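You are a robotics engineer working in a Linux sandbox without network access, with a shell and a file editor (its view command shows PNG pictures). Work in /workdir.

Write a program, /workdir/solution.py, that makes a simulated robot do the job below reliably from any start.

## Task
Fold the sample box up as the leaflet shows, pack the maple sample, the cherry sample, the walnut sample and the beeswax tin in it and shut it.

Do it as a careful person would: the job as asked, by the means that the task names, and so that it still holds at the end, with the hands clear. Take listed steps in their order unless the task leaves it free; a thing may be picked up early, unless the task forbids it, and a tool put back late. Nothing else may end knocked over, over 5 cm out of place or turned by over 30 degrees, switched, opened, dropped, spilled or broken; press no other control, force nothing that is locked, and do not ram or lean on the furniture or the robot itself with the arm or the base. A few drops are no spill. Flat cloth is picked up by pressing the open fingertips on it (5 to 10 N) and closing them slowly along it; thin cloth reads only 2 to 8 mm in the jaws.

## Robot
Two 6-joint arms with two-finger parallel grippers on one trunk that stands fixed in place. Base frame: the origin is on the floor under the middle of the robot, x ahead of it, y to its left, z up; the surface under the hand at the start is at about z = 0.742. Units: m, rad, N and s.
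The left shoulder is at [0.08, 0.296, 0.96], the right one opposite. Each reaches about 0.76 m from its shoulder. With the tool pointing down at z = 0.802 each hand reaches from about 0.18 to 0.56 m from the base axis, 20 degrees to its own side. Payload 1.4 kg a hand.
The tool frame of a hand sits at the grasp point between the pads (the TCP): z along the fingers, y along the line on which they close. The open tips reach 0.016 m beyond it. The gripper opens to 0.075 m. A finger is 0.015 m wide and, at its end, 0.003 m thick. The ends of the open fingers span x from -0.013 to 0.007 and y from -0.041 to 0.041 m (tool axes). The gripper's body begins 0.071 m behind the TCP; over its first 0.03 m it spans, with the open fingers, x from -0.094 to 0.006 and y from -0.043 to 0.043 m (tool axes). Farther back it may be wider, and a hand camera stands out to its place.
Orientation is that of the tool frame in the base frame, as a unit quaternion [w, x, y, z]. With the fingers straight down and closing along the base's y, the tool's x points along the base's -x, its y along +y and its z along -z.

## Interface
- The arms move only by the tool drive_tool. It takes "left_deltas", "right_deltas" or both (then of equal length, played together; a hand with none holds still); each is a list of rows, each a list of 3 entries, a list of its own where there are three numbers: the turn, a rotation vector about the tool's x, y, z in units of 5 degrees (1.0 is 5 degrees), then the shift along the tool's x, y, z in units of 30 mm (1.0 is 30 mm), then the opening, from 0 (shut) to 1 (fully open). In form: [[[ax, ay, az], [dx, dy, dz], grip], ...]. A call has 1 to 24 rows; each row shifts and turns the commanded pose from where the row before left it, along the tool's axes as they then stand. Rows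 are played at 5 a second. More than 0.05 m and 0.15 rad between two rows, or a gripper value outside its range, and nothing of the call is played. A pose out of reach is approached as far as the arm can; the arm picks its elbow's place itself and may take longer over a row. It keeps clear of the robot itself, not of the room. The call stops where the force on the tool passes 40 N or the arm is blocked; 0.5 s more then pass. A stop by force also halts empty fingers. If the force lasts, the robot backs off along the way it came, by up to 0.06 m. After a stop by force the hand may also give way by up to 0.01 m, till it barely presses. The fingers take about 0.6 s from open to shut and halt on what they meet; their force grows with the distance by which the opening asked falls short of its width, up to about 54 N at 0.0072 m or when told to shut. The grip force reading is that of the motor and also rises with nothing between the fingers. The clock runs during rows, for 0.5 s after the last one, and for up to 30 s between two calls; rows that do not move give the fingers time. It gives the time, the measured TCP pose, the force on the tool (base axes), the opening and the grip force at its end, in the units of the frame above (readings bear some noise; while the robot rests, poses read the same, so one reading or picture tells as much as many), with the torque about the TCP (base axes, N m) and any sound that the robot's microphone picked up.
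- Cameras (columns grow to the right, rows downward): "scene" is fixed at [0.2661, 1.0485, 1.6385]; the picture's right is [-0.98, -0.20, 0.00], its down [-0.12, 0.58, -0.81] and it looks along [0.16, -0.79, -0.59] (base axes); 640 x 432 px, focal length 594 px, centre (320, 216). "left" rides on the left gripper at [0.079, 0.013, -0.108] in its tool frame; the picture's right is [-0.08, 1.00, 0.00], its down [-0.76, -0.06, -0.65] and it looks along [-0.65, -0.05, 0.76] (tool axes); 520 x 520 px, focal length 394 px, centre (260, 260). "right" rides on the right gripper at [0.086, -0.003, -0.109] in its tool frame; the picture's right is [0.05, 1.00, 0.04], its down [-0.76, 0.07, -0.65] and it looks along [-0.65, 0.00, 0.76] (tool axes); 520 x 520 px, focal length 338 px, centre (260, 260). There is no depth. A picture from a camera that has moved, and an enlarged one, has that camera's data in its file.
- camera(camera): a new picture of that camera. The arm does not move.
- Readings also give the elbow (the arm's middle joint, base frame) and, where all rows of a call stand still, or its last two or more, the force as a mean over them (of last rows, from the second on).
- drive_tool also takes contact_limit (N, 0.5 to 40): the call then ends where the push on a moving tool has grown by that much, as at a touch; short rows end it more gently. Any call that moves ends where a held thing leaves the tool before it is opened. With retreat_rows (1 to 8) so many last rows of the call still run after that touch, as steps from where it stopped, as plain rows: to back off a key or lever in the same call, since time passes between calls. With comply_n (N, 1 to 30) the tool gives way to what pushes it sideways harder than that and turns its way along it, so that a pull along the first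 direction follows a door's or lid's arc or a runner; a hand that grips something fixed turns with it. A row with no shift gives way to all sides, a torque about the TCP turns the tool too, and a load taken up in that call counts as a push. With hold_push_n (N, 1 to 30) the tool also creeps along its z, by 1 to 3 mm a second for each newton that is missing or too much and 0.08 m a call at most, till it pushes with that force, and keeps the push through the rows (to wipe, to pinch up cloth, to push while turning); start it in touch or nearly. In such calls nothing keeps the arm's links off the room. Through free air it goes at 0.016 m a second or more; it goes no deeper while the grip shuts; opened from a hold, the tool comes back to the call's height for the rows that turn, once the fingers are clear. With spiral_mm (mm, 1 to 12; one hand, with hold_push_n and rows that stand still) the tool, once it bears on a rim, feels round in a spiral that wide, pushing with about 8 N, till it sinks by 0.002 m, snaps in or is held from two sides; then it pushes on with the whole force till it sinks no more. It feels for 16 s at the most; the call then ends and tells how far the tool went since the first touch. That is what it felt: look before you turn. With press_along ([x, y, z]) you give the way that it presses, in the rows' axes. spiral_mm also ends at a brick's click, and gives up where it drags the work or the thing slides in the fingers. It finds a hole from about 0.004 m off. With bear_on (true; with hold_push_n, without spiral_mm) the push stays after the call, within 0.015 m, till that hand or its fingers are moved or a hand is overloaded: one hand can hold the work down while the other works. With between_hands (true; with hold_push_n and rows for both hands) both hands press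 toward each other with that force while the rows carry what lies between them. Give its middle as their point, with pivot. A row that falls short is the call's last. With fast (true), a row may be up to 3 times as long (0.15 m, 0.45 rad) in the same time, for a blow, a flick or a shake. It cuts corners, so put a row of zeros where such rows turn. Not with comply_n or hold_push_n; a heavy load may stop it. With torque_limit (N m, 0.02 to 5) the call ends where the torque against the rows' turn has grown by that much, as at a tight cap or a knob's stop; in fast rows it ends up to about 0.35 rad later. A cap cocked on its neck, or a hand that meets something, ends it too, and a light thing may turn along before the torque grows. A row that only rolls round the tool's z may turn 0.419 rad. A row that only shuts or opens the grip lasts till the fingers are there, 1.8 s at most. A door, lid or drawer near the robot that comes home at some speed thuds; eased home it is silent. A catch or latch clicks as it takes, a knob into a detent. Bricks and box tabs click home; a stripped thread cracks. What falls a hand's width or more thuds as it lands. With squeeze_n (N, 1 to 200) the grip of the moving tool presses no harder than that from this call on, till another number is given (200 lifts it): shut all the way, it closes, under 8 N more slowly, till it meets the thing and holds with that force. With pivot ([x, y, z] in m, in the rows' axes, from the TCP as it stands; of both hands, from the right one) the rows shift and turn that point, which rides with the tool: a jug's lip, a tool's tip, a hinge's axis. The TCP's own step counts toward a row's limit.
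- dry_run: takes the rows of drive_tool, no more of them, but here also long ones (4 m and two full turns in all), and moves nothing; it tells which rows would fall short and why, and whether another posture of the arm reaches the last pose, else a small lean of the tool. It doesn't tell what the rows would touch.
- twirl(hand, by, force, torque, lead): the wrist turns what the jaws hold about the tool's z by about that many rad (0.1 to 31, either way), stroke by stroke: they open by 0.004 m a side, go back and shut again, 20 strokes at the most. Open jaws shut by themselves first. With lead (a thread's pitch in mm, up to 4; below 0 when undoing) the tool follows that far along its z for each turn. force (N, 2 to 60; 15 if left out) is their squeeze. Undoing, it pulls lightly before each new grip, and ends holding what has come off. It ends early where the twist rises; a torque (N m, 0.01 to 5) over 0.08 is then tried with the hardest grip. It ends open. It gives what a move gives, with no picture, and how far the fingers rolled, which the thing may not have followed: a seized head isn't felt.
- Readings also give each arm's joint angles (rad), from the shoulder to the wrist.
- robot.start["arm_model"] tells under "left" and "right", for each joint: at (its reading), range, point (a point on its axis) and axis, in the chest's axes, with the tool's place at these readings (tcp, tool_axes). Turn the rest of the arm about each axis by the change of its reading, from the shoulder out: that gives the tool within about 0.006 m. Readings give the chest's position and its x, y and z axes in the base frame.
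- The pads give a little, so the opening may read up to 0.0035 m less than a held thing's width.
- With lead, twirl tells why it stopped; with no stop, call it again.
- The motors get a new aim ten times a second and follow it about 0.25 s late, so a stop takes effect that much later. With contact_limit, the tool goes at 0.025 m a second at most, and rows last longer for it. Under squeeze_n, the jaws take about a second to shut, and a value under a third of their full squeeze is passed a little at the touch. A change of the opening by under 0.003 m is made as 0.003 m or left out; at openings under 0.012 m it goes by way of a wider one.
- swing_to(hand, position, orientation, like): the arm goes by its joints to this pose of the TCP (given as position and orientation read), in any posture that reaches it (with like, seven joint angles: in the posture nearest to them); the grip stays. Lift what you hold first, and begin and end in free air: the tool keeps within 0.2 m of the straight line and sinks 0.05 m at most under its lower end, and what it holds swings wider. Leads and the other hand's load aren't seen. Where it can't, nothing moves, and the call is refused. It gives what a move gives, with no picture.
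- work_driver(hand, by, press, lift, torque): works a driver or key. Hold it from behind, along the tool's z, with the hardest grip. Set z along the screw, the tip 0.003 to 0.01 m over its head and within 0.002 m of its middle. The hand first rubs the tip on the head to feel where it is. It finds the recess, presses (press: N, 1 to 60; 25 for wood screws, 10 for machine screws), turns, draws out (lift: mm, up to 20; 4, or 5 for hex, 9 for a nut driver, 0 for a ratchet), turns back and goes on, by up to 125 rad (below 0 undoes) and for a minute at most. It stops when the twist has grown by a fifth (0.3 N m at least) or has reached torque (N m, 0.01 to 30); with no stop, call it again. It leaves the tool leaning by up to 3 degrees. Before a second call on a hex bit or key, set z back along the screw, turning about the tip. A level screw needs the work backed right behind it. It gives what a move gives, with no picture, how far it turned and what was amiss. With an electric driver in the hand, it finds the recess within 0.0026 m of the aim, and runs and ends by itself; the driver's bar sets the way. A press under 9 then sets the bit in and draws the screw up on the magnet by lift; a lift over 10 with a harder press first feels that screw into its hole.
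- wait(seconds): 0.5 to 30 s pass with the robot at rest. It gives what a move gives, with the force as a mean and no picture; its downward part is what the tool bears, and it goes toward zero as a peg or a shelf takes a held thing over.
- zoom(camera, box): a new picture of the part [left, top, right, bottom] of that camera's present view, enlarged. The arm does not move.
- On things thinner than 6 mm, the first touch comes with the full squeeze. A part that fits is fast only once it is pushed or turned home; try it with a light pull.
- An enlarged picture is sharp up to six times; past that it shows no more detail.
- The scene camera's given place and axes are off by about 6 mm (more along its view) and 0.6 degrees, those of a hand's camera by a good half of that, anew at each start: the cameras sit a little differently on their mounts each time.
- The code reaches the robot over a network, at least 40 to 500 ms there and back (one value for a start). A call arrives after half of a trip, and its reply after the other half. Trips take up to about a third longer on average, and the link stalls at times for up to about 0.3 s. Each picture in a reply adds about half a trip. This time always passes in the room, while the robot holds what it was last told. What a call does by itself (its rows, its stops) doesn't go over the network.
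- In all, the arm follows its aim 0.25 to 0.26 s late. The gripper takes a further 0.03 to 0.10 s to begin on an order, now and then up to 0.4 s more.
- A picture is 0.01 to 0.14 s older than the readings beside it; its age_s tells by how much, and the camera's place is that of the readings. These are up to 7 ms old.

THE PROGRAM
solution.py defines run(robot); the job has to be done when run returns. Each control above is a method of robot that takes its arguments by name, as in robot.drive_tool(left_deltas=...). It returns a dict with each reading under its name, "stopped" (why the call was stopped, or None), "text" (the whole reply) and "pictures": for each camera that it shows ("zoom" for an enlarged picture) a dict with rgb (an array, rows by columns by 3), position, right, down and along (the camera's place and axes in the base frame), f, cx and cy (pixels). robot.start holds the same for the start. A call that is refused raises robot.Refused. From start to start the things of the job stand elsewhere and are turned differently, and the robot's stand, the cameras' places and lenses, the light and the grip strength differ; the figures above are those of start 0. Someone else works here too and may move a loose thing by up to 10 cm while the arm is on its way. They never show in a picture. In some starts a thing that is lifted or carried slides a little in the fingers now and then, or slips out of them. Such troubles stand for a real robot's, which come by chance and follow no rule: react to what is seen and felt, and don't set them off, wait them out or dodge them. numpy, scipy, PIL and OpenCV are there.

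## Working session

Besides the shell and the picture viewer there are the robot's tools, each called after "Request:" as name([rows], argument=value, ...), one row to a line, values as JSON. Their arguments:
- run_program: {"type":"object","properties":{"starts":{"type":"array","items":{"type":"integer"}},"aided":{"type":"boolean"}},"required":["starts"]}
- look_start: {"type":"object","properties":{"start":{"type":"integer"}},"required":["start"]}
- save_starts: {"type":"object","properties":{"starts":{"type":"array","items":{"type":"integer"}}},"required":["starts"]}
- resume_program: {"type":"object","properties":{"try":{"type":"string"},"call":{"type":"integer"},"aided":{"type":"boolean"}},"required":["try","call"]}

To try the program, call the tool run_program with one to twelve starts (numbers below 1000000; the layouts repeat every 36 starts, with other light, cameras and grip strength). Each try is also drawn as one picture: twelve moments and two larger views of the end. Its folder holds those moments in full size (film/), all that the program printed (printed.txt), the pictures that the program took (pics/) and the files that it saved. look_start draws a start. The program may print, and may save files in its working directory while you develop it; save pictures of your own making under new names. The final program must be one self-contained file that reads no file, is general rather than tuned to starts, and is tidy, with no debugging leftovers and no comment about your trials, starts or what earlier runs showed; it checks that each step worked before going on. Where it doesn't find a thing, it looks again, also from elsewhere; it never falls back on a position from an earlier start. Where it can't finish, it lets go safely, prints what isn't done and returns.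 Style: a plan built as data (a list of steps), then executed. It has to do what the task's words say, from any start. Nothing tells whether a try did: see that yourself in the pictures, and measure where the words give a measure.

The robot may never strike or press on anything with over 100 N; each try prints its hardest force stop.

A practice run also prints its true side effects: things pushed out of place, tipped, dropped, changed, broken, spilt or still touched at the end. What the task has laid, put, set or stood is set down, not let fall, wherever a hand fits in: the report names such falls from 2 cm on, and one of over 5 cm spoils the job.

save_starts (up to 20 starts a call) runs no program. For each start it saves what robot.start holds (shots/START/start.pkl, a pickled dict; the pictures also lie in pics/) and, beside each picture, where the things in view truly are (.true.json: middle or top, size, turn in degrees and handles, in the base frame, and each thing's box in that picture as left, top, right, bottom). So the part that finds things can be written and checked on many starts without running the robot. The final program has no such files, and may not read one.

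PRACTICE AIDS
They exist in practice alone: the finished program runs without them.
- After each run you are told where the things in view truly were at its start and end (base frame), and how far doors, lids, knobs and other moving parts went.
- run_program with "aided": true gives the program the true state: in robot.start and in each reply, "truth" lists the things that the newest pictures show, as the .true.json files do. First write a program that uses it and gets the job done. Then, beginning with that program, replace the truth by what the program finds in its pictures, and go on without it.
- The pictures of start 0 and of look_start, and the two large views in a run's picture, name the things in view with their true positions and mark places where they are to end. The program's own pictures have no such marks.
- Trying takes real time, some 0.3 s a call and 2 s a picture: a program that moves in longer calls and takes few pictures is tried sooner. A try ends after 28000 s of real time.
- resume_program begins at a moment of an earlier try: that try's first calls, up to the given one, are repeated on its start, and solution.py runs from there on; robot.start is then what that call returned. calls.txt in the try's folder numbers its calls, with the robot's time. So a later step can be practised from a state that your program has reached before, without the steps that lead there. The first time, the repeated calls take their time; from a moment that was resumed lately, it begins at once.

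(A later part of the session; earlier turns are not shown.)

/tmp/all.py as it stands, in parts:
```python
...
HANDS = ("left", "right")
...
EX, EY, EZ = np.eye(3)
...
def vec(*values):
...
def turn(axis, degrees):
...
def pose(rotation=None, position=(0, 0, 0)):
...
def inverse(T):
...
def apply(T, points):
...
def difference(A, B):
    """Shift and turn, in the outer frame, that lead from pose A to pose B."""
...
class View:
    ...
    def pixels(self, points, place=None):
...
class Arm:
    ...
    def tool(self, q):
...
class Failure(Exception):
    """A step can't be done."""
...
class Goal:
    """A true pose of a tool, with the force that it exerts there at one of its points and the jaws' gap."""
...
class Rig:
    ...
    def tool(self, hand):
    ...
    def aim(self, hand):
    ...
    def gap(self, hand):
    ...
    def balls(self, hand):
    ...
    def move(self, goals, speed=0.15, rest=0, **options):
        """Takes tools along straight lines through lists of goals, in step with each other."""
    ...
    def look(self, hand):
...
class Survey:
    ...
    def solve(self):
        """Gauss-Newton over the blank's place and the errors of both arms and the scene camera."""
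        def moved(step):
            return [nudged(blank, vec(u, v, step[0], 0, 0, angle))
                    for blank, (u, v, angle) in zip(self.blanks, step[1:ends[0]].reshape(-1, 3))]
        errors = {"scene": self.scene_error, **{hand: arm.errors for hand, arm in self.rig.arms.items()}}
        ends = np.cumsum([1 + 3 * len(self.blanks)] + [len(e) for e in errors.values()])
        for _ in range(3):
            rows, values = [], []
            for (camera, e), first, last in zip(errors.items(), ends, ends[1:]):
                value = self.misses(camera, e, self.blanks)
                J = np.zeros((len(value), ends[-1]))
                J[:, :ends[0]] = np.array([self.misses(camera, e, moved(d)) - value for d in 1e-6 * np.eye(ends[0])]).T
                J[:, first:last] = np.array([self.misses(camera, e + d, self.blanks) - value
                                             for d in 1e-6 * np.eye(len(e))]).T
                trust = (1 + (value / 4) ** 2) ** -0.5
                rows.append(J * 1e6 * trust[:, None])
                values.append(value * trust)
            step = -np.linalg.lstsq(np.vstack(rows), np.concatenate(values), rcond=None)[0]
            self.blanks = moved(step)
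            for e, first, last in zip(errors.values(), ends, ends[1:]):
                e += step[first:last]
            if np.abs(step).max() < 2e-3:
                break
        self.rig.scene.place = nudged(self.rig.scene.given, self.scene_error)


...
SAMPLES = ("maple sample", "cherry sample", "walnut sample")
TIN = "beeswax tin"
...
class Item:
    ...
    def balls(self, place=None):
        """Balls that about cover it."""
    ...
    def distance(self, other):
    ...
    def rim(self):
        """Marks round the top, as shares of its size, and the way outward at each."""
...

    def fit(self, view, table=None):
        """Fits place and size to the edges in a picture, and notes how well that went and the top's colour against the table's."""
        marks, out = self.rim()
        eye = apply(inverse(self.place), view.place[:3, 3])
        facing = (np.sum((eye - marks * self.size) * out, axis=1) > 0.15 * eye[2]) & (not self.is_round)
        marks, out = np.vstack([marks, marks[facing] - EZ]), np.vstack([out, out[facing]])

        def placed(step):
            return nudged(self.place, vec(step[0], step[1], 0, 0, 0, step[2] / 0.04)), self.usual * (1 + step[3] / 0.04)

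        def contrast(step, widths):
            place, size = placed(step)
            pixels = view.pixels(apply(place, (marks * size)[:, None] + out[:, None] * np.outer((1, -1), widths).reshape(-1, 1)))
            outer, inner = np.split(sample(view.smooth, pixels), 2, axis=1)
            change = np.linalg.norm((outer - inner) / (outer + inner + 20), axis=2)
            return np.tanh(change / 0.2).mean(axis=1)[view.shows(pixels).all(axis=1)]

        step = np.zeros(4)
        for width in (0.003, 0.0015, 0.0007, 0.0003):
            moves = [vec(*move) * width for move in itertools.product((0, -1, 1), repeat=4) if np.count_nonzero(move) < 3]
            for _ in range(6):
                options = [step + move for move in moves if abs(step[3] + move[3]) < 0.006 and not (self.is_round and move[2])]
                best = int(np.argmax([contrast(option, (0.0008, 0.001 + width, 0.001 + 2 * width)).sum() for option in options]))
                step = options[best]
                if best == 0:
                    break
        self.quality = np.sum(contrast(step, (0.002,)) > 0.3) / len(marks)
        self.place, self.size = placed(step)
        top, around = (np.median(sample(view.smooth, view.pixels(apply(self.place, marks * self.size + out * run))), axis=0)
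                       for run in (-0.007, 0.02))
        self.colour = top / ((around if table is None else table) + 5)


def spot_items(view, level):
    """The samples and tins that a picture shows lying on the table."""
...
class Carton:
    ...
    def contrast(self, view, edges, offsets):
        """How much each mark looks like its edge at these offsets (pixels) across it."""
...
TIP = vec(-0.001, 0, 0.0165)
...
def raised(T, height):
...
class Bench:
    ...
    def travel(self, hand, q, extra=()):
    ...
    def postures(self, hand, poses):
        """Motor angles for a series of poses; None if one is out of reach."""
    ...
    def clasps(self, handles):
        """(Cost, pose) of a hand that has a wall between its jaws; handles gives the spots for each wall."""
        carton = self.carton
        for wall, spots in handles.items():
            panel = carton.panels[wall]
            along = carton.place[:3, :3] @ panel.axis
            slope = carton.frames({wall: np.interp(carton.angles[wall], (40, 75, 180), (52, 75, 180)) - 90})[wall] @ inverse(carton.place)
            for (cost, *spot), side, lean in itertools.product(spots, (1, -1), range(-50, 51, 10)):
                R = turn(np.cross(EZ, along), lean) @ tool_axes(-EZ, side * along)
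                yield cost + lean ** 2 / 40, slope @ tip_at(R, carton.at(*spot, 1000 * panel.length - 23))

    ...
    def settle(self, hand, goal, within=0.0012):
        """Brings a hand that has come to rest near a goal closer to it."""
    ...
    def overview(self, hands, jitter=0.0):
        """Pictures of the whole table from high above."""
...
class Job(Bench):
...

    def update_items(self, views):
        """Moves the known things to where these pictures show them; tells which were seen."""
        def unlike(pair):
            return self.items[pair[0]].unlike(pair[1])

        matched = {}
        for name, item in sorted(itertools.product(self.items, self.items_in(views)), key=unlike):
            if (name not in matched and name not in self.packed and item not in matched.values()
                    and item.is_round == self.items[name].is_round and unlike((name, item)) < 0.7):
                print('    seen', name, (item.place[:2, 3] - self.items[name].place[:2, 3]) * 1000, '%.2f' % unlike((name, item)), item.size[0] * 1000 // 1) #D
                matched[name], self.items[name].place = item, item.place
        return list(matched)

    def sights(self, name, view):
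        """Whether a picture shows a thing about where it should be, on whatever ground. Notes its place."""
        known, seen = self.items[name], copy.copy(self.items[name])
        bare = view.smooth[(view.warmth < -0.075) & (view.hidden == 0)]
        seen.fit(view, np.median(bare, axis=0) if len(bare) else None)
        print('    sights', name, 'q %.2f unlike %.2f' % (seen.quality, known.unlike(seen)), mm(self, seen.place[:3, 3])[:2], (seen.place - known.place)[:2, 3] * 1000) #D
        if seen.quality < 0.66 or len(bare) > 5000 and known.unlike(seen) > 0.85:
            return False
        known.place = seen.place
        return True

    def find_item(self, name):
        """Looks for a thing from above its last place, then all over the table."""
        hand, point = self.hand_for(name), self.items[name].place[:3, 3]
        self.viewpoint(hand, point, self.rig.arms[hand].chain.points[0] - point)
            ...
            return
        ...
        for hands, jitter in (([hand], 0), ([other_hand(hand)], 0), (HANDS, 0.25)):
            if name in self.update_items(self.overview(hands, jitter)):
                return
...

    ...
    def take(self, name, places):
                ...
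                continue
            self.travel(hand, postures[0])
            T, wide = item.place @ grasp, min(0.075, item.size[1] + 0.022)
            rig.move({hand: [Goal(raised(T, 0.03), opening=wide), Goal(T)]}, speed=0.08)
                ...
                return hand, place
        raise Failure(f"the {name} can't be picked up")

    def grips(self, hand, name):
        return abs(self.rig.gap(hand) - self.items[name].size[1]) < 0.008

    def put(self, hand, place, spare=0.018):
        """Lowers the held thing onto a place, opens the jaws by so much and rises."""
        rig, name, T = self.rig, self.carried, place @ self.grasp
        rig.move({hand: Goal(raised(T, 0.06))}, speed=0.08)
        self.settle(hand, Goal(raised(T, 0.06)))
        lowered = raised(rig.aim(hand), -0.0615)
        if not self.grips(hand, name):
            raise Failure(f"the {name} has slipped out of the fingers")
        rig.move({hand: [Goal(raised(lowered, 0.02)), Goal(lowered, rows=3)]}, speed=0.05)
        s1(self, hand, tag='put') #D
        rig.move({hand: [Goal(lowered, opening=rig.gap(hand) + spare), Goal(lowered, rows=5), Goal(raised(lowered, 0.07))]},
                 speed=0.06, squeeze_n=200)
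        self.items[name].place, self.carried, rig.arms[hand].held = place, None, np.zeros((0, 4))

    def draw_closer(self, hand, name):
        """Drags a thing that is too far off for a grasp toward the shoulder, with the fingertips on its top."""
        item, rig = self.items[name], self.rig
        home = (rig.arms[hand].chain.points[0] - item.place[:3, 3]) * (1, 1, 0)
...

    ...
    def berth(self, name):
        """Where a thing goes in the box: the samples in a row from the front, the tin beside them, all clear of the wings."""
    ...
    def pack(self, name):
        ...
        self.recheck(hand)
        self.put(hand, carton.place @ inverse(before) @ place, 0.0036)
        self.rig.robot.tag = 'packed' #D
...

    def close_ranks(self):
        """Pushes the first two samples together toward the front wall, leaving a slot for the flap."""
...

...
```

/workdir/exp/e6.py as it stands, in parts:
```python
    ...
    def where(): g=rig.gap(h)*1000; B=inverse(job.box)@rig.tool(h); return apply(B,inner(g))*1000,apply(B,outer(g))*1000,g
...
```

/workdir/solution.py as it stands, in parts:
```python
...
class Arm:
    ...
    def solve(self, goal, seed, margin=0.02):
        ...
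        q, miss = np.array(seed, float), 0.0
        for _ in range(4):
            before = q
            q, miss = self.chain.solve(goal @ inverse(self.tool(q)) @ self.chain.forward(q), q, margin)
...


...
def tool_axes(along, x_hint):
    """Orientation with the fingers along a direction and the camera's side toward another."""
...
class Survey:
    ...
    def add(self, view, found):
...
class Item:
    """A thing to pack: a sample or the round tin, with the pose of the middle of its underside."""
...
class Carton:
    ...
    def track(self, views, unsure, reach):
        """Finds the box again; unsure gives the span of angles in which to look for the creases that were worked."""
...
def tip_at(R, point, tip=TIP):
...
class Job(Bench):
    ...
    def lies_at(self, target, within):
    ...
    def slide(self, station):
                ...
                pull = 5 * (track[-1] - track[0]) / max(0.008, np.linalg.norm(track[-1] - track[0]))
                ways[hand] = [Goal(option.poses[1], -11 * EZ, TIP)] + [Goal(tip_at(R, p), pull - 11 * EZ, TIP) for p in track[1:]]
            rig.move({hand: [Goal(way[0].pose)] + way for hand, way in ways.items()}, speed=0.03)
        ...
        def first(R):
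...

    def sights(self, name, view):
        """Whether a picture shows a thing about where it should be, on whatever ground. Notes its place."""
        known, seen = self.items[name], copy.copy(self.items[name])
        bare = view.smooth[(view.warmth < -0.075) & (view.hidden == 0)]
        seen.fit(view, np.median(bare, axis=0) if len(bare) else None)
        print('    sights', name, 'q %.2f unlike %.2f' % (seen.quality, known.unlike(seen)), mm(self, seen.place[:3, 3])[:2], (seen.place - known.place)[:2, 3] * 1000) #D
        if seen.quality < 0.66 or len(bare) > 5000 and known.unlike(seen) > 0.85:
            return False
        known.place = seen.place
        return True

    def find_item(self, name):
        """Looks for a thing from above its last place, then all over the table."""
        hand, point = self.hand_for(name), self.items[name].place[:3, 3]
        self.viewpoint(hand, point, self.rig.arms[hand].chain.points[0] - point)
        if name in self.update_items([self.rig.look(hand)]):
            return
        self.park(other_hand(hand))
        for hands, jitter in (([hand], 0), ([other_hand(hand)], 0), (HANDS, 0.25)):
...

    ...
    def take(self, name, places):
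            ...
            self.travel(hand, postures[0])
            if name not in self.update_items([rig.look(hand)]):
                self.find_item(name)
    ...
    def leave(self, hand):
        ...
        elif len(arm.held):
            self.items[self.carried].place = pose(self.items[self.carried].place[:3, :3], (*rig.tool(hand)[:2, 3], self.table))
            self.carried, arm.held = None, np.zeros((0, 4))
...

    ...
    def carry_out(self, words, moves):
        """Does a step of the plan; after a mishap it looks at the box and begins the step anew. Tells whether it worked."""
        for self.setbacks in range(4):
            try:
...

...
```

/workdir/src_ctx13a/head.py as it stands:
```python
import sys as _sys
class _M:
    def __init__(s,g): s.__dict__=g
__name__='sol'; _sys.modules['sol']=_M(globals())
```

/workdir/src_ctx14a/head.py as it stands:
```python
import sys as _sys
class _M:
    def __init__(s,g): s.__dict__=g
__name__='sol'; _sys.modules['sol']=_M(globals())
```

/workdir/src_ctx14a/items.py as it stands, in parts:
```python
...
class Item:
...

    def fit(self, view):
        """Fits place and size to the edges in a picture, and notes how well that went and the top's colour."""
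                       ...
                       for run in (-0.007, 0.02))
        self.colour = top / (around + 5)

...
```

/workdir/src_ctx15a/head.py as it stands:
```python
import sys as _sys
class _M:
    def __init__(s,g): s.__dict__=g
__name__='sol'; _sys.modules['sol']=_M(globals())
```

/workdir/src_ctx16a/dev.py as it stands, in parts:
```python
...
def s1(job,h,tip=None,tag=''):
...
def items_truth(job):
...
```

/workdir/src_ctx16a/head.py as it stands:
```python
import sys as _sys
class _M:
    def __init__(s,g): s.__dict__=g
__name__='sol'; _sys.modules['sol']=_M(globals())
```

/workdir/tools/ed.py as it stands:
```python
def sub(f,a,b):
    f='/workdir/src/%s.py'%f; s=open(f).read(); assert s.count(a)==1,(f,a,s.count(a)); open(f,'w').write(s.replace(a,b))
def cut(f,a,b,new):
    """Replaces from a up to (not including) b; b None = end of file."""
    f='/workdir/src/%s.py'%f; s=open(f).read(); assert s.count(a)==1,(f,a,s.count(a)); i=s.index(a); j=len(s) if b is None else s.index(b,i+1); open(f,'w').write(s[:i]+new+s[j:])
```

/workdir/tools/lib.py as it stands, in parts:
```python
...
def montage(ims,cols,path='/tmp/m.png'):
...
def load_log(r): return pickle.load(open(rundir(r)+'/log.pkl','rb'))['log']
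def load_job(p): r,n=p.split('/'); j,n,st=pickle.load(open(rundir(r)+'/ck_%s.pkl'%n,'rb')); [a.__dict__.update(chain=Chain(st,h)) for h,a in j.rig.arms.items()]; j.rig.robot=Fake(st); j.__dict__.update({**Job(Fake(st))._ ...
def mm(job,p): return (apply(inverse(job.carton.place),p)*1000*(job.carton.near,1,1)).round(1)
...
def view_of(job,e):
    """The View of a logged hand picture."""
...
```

View /tmp/m.png

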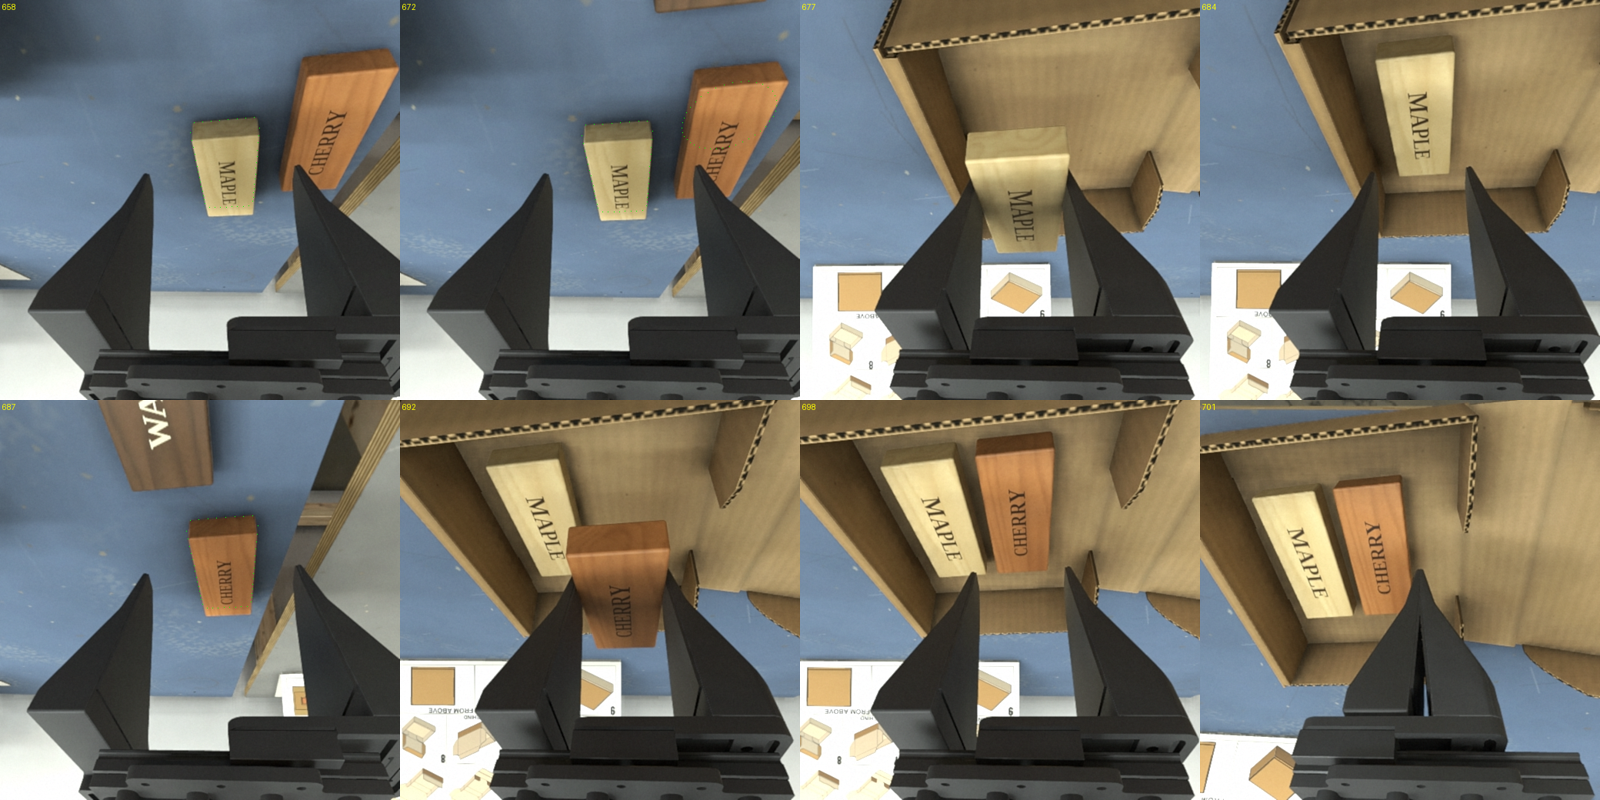

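```bash
cd /workdir && cat > tools/itemfit.py <<'E'
exec(open('/workdir/tools/lib.py').read())
for run,ck in (('123_start53','m17.1'),('119_start43','m18.1'),('123_start46','m3.0'),('123_start44','m3.0'),('123_start40','m3.0')):
    job=load_job(run+'/'+ck); L=load_log(run); out=[]; t0=time.time()
    for e in L:
        if e['kind']=='pic' and e['cam'] in HANDS and e['r'][e['cam']+'_finger_gap']>.07 and e['r'][e['cam']+'_position'][2]<.86 and (e['n']>640 or 60<e['n']<135 or (run[:3]=='119' and e['n']>570)):
            v=view_of(job,e)
            for it in spot_items(v,job.table):
                T=[(np.linalg.norm(it.place[:2,3]-t['centre'][:2]),n,t) for n,t in e['truth'].items() if n in job.items]
                if not T: continue
                d,n,t=min(T,key=lambda x:x[0]); out.append('%d%s %s%s %s q%.2f'%(e['n'],e['cam'][0],n[0],'!' if it.is_round!=(n==TIN) else '',((it.place[:2,3]-t['centre'][:2])*1000).round().astype(int),it.quality))
    print(run,'%.0fs'%(time.time()-t0),'; '.join(out))
E
timeout 280 python3 tools/itemfit.py
python3 - <<'E'
exec(open('tools/ed.py').read())
cut('items','''        step = np.zeros(4)
        for width in''','''        self.quality = np.sum''','''        def climbed(step):
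            for width in (0.003, 0.0015, 0.0007, 0.0003):
                moves = [vec(*move) * width for move in itertools.product((0, -1, 1), repeat=4) if np.count_nonzero(move) < 3]
                for _ in range(6):
                    options = [step + move for move in moves if abs(step[3] + move[3]) < 0.006 and not (self.is_round and move[2])]
                    best = int(np.argmax([contrast(option, (0.0008, 0.001 + width, 0.001 + 2 * width)).sum() for option in options]))
                    step = options[best]
                    if best == 0:
                        break
            return step

        parallax = vec(*eye[:2], 0, 0) * self.size[2] / eye[2]
        step = max((climbed(share * parallax) for share in (0, -1, 1)), key=lambda step: contrast(step, (0.001, 0.002)).sum())
''')
sub('items','def fit(self, view, table=None):','def fit(self, view):')
sub('items','((around if table is None else table) + 5)','(around + 5)')
E
timeout 290 python3 tools/itemfit.py
```

```text
123_start53 5s 61l w [-12  -4] q0.94; 71l m [-25  17] q0.68; 77l m [-27  23] q0.68; 658l m [-31   1] q0.69; 672l m [-30   2] q0.71; 672l c! [-45  -2] q0.75; 687l c [-31   0] q0.65; 711l w [-15  -1] q0.94; 717l w [-16   0] q0.92; 719l w [-16   0] q0.94; 752r b [-7 -2] q0.94
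119_start43 2s 579l m [-4 -2] q0.93; 595l c [-4 -4] q0.93; 622l w [-21  -3] q0.74; 641r b [-1 -2] q0.93
123_start46 2s 82l w [ 4 -4] q0.94; 105l w [ 3 -4] q0.93; 107l w [ 3 -4] q0.93; 117l m [ 4 -4] q0.93; 130r b [ 8 -1] q0.91
123_start44 1s 62l c [ 2 -3] q0.94
123_start40 1s 61l m [-2 -2] q0.93; 75l w [-1 -2] q0.93
123_start53 8s 61l w [-12  -4] q0.94; 71l m [-14   0] q0.94; 77l m [-14   3] q0.94; 79l m! [-29  25] q0.67; 658l m [-32   1] q0.69; 672l m [-15   1] q0.94; 672l c! [-56  -3] q0.77; 687l c [-17   0] q0.94; 711l w [-15  -1] q0.94; 717l w [-16   0] q0.92; 719l w [-16   0] q0.94; 752r b [-7 -2] q0.94
119_start43 3s 579l m [-4 -2] q0.93; 595l c [-4 -4] q0.93; 622l w [-21  -3] q0.74; 641r b [-1 -2] q0.93
123_start46 2s 82l w [ 4 -3] q0.94; 105l w [ 3 -3] q0.93; 107l w [ 3 -4] q0.93; 117l m [ 4 -4] q0.93; 130r b [ 8 -1] q0.91
123_start44 1s 62l c [ 2 -3] q0.94
123_start40 1s 61l m [-2 -2] q0.93; 75l w [-1 -2] q0.93
```

```bash
cd /workdir && python3 - <<'E'
exec(open('tools/ed.py').read())
sub('items','''        parallax = vec(*eye[:2], 0, 0) * self.size[2] / eye[2]
        step = max((climbed(share * parallax) for share in (0, -1, 1)), key=lambda step: contrast(step, (0.001, 0.002)).sum())
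''','''        step, parallax = climbed(np.zeros(4)), vec(*eye[:2], 0, 0) * self.size[2] / eye[2]
        step = max(step, climbed(step - parallax), climbed(step + parallax), key=lambda step: contrast(step, (0.001, 0.002)).sum())
''')
E
timeout 290 python3 tools/itemfit.py
```

```text
123_start53 6s 61l w [-12  -4] q0.94; 71l m [-14   0] q0.94; 77l m [-14   3] q0.94; 658l m [-31   1] q0.69; 672l m [-15   1] q0.94; 672l c! [-56  -2] q0.75; 687l c [-17   0] q0.94; 711l w [-15  -1] q0.94; 717l w [-16   0] q0.92; 719l w [-16   0] q0.94; 752r b [-7 -2] q0.94
119_start43 2s 579l m [-4 -2] q0.93; 595l c [-4 -4] q0.93; 622l w [-21  -3] q0.74; 641r b [-1 -2] q0.93
123_start46 2s 82l w [ 4 -4] q0.94; 105l w [ 3 -4] q0.93; 107l w [ 3 -4] q0.93; 117l m [ 4 -4] q0.93; 130r b [ 8 -1] q0.91
123_start44 1s 62l c [ 2 -3] q0.94
123_start40 1s 61l m [-2 -2] q0.93; 75l w [-1 -2] q0.93
```

```bash
cd /workdir && cat > /tmp/a.py <<'E'
exec(open('/workdir/tools/lib.py').read())
ims=[]
for run,ck,n in (('123_start53','m17.1',658),('119_start43','m18.1',622)):
    job=load_job(run+'/'+ck); e=[e for e in load_log(run) if e['kind']=='pic' and e['n']==n][0]
    v=view_of(job,e); it=spot_items(v,job.table)[0]
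    for dx in (0,6,12,18,24):
        j=copy.copy(it); j.place=pose(None,(dx/1000,0,0))@it.place; j.fit(v); print(n,dx,(j.place-it.place)[:2,3]*1000,j.size*1000,j.quality)
    im=Image.fromarray(e['pic']['rgb']).resize((1560,1560)); d=ImageDraw.Draw(im); m,o=it.rim()
    for mm_,c in ((m,'lime'),(m-EZ,'red')):
        P=v.pixels(apply(it.place,mm_*it.size))*3+1
        for p in P: d.ellipse([*(p-2),*(p+2)],fill=c)
    c=P.mean(axis=0); ims.append(im.crop([*(c-(220,280)),*(c+(220,280))]))
montage(ims,2)
E
timeout 200 python3 /tmp/a.py
```

```text
658 0 [14.99  0.17] [106.    42.4   19.08] 1.0
658 6 [15.    0.32] [105.75  42.3   19.04] 1.0
658 12 [15.    0.31] [105.75  42.3   19.04] 1.0
658 18 [15.    0.29] [105.75  42.3   19.04] 1.0
658 24 [15.    0.28] [105.75  42.3   19.04] 1.0
622 0 [15.78 -0.41] [102.    40.8   18.36] 1.0
622 6 [15.78 -0.35] [102.    40.8   18.36] 1.0
622 12 [15.8  -0.34] [102.    40.8   18.36] 1.0
622 18 [15.8  -0.38] [102.    40.8   18.36] 1.0
622 24 [15.8  -0.32] [102.    40.8   18.36] 1.0
```

View /tmp/m.png

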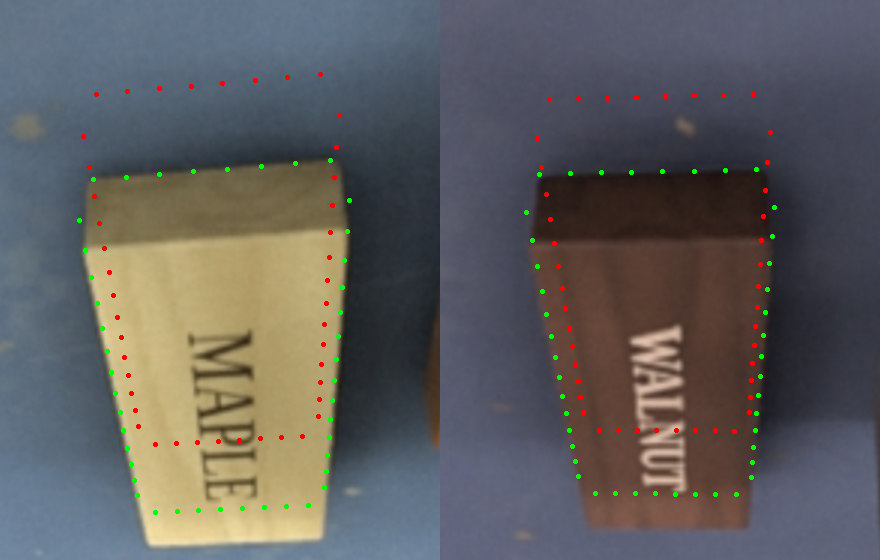

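```bash
cd /workdir && python3 - <<'E'
exec(open('tools/ed.py').read())
sub('items','''        step = max(step, climbed(step - parallax), climbed(step + parallax), key=lambda step: contrast(step, (0.001, 0.002)).sum())
        self.quality = np.sum(contrast(step, (0.002,)) > 0.3) / len(marks)
''','''        for _ in range(3):
            step = max(step, climbed(step - parallax), climbed(step + parallax), key=lambda step: contrast(step, (0.001, 0.002)).sum())
            self.quality = np.sum(contrast(step, (0.002,)) > 0.3) / len(marks)
            if self.quality > 0.9:
                break
''')
sub('pack','def update_items(self, views):','def update_items(self, views, within=0.15):')
sub('pack','''not in matched.values()
                    and item''','''not in matched.values() and item.distance(self.items[name]) < within
                    and item''')
sub('pack','self.update_items(self.overview(hands, jitter))','self.update_items(self.overview(hands, jitter), 2)')
cut('pack','    def sights','    def find_item','')
cut('pack','    def put(','    def draw_closer','''    def put(self, hand, place, spare=0.018):
        """Lowers the held thing onto a place, opens the jaws by so much and rises."""
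        rig, name, T = self.rig, self.carried, place @ self.grasp
        rig.move({hand: Goal(raised(T, 0.06))}, speed=0.08)
        self.settle(hand, Goal(raised(T, 0.06)))
        lowered = raised(rig.aim(hand), -0.0615)
        if not self.grips(hand, name):
            raise Failure(f"the {name} has slipped out of the fingers")
        rig.move({hand: [Goal(raised(lowered, 0.02)), Goal(lowered, rows=3)]}, speed=0.05)
        s1(self, hand, tag='put') #D
        if rig.tool(hand)[2, 3] > lowered[2, 3] + 0.009:
            raise Failure(f"the {name} doesn't go down to its place")
        rig.move({hand: [Goal(lowered, opening=self.items[name].size[1] + spare), Goal(lowered, rows=5), Goal(raised(lowered, 0.07))]},
                 speed=0.06, squeeze_n=200)
        self.items[name].place, self.carried, rig.arms[hand].held = place, None, np.zeros((0, 4))

''')
cut('pack','''            T, wide = item.place @ grasp''','''        raise Failure(f"the {name} can't be picked''','''            if self.lift(hand, name, grasp, 0.022):
                self.travel(hand, postures[3])
                return hand, place
''')
sub('pack','''    def grips(self''','''    def lift(self, hand, name, grasp, spare):
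        """Grips a thing, from jaws that are wider by so much, and raises it. Tells whether it has come along."""
        item, rig, T = self.items[name], self.rig, self.items[name].place @ grasp
        rig.move({hand: [Goal(raised(T, 0.03), opening=item.size[1] + spare), Goal(T)]}, speed=0.08)
        self.settle(hand, Goal(T), 0.002)
        rig.move({hand: Goal(rig.aim(hand), opening=0)}, rest=5, squeeze_n=22)
        grasp = inverse(item.place) @ rig.tool(hand)
        rig.move({hand: Goal(raised(T, 0.04))}, speed=0.08)
        print('    took', name, 'gap %.1f' % (rig.gap(hand) * 1000), apply(grasp, TIP) * 1000) #D
        if self.grips(hand, name):
            item.size = item.size * rig.gap(hand) / item.size[1]
            self.carried, self.grasp = name, pose(None, EY * -apply(grasp, TIP)) @ grasp
            rig.arms[hand].held = item.balls(inverse(self.grasp))
        return self.grips(hand, name)

    def grips(self''')
cut('pack','''        self.put(hand, carton.place @ inverse(before) @ place, 0.0036)''','''    def close_ranks''','''        place = carton.place @ inverse(before) @ place
        for again in (True, True, False):
            self.put(hand, place, 0.0036)
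            self.rig.robot.tag = 'packed' #D
            seen = copy.copy(item)
            seen.fit(self.rig.look(hand))
            print('    sights', name, 'q %.2f' % seen.quality, mm(self, seen.place[:3, 3])[:2], difference(place, seen.place)[[0, 1, 5]] * (1000, 1000, 57.3)) #D
            self.rig.robot.tag = ''; items_truth(self) #D
            if not again or seen.quality < 0.8 or seen.distance(item) < 0.007 or item.is_round:
                break
            item.place = seen.place
            if not self.lift(hand, name, self.grasp, 0.008):
                place = seen.place
                break
        self.packed[name] = inverse(carton.place) @ place

''')
sub('pack','''        carton = self.carton
        if name in self.packed:''','''        carton, item = self.carton, self.items[name]
        if name in self.packed:''')
E
timeout 290 python3 tools/itemfit.py; grep -n "packed" src/*.py | grep -v "#D" | cut -c1-170
cat > /tmp/a.py <<'E'
exec(open('/workdir/tools/lib.py').read())
for run,ck in (('123_start53','m17.1'),('119_start43','m18.1')):
    job=load_job(run+'/'+ck)
    P=[e for e in load_log(run) if e['kind']=='pic' and e['tag']=='packed' and e['cam'] in HANDS and e['r'][e['cam']+'_finger_gap']>.03]
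    for e,name in zip(P,(*SAMPLES,TIN)):
        v=view_of(job,e); it=copy.copy(job.items[name]); it.place=job.berth(name); it.fit(v)
        b=e['truth']['sample box']; B=pose(turn(EZ,b['yaw']),b['centre'])
        print(e['n'],name,'%.2f'%it.quality,mm(job,it.place[:3,3]),apply(inverse(B),e['truth'][name]['centre'])*1000*(job.carton.near,1,1))
E
timeout 100 python3 /tmp/a.py
```

```text
123_start53 13s 61l w [-12  -4] q0.94; 71l m [-14   0] q0.94; 77l m [-14   3] q0.94; 658l m [-16   1] q0.94; 672l m [-15   1] q0.94; 672l c! [-56  -3] q0.77; 687l c [-17   0] q0.94; 711l w [-15  -1] q0.94; 717l w [-16   0] q0.92; 719l w [-16   0] q0.94; 752r b [-7 -2] q0.94
119_start43 5s 579l m [-4 -2] q0.93; 595l c [-4 -4] q0.93; 622l w [-5 -3] q0.93; 641r b [-1 -2] q0.93
123_start46 3s 82l w [ 4 -4] q0.94; 105l w [ 3 -4] q0.93; 107l w [ 3 -4] q0.93; 117l m [ 4 -4] q0.93; 130r b [ 8 -1] q0.91
123_start44 2s 62l c [ 2 -3] q0.94
123_start40 2s 61l m [-2 -2] q0.93; 75l w [-1 -2] q0.93
src/job.py:54:        self.items, self.packed, self.carried, self.grasp = {}, {}, None, None
src/job.py:61:                + [item.block() for name, item in self.items.items() if name not in (*but, *self.packed, self.carried)])
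src/pack.py:21:            if (name not in matched and name not in self.packed and item not in matched.values() and item.distance(self.items[name]) < within
src/pack.py:188:        if name in self.packed:
src/pack.py:208:        self.packed[name] = inverse(carton.place) @ place
src/plan.py:96:        print("The box is folded, packed and shut.")
684 maple sample 1.00 [ 11.2 -31.7   1.5] [ 10. -31.  10.]
698 cherry sample 1.00 [11.9 18.2  1.5] [10. 20. 10.]
731 walnut sample 0.87 [-0.8 51.6  1.5] [-2. 54. 10.]
764 beeswax tin 0.95 [-62.5 -17.7   1.5] [-64. -16.  20.]
592 maple sample 0.89 [ 28.  -31.7   1.5] [ 30.45 -31.54  11.  ]
609 cherry sample 0.98 [27.8 15.2  1.5] [29.27 15.49 11.  ]
637 walnut sample 0.96 [-19.1  50.9   1.5] [-15.12  50.27  11.  ]
654 beeswax tin 1.00 [-57.5 -16.2   1.5] [-54.32 -18.05  12.  ]
```

```bash
cd /workdir && python3 - <<'E'
exec(open('tools/ed.py').read())
cut('pack','    def put(','    def draw_closer','''    def put(self, hand, place, spare=0.018):
        """Lowers the held thing onto a place, opens the jaws by so much and rises. Tells whether it was held to the end."""
        rig, name, T = self.rig, self.carried, place @ self.grasp
        with contextlib.suppress(Halt):
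            rig.move({hand: Goal(raised(T, 0.06))}, speed=0.08)
            self.settle(hand, Goal(raised(T, 0.06)))
            T = raised(rig.aim(hand), -0.0615)
            if self.grips(hand, name):
                rig.move({hand: [Goal(raised(T, 0.02)), Goal(T, rows=3)]}, speed=0.05)
        s1(self, hand, tag='put') #D
        held = self.grips(hand, name)
        if held and rig.tool(hand)[2, 3] > T[2, 3] + 0.01:
            raise Failure(f"the {name} doesn't go down to its place")
        rig.move({hand: [Goal(rig.aim(hand), opening=self.items[name].size[1] + spare), Goal(rig.aim(hand), rows=5), Goal(raised(T, 0.07))]},
                 speed=0.06, squeeze_n=200)
        self.items[name].place, self.carried, rig.arms[hand].held = place, None, np.zeros((0, 4))
        return held

''')
sub('pack','''    def find_item(''','''    def sights(self, name, view):
        """Whether a picture shows a thing near its last place, on the table or on the card. Notes where."""
        known = self.items[name]
        if name in self.update_items([view]):
            return True
        for x, y in itertools.product((0, -0.035, 0.035), repeat=2):
            seen = Item(known.is_round, pose(None, (x, y, 0)) @ known.place)
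            seen.fit(view)
            if seen.quality > 0.87 and all(seen.distance(other) > 0.035 for other in self.items.values() if other is not known):
                print('    on card', name, x, y, seen.quality) #D
                known.place = seen.place
                return True
        return False

    def find_item(''')
sub('pack','''        if name in self.update_items([self.rig.look(hand)]):
            return
''','''        if self.sights(name, self.rig.look(hand)):
            return
''')
sub('pack','if name not in self.update_items([rig.look(hand)]):','if not self.sights(name, rig.look(hand)):')
cut('pack','''        for again in (True, True, False):''','''    def close_ranks''','''        for again in (True, True, False):
            held, seen = self.put(hand, place, 0.0036), copy.copy(item)
            self.rig.robot.tag = 'packed' #D
            seen.fit(self.rig.look(hand))
            print('    sights', name, 'q %.2f' % seen.quality, mm(self, seen.place[:3, 3])[:2], difference(place, seen.place)[[0, 1, 5]] * (1000, 1000, 57.3)) #D
            self.rig.robot.tag = ''; items_truth(self) #D
            if seen.quality < 0.66 and not held:
                raise Failure(f"the {name} has slipped out of the fingers")
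            if not again or seen.quality < 0.8 or seen.distance(item) < 0.007:
                break
            item.place = seen.place
            if not self.lift(hand, name, self.grasp, 0.008):
                break
        self.packed.add(name)

''')
sub('job','self.carried, self.grasp = {}, {}, None, None','self.carried, self.grasp = {}, set(), None, None')
sub('shut','''            self.items[self.carried].place = pose(self.items[self.carried].place[:3, :3], (*rig.tool(hand)[:2, 3], self.table))''',
'''            T = rig.tool(hand) @ inverse(self.grasp)
            self.items[self.carried].place = pose(tool_axes(EZ, T[:3, 0]), (*T[:2, 3], self.table))''')
sub('fold','''        for _ in range(4):
            if self.lies_at(target, 0.015):''','''        for within in (0.015, 0.015, 0.017, 0.02, 0.025):
            if self.lies_at(target, within):''')
sub('fold','[Goal(tip_at(R, p), pull - 11 * EZ, TIP) for p in track[1:]]','[Goal(tip_at(R, p + 0.0008 * pull), pull - 11 * EZ, TIP) for p in track[1:]]')
sub('shut','for self.setbacks in range(4):','for self.setbacks in range(5):')
E
./mk full; python3 -m pyflakes solution.py 2>&1 | head
```

```text
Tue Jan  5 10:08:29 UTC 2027
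python3.13: No module named pyflakes
```

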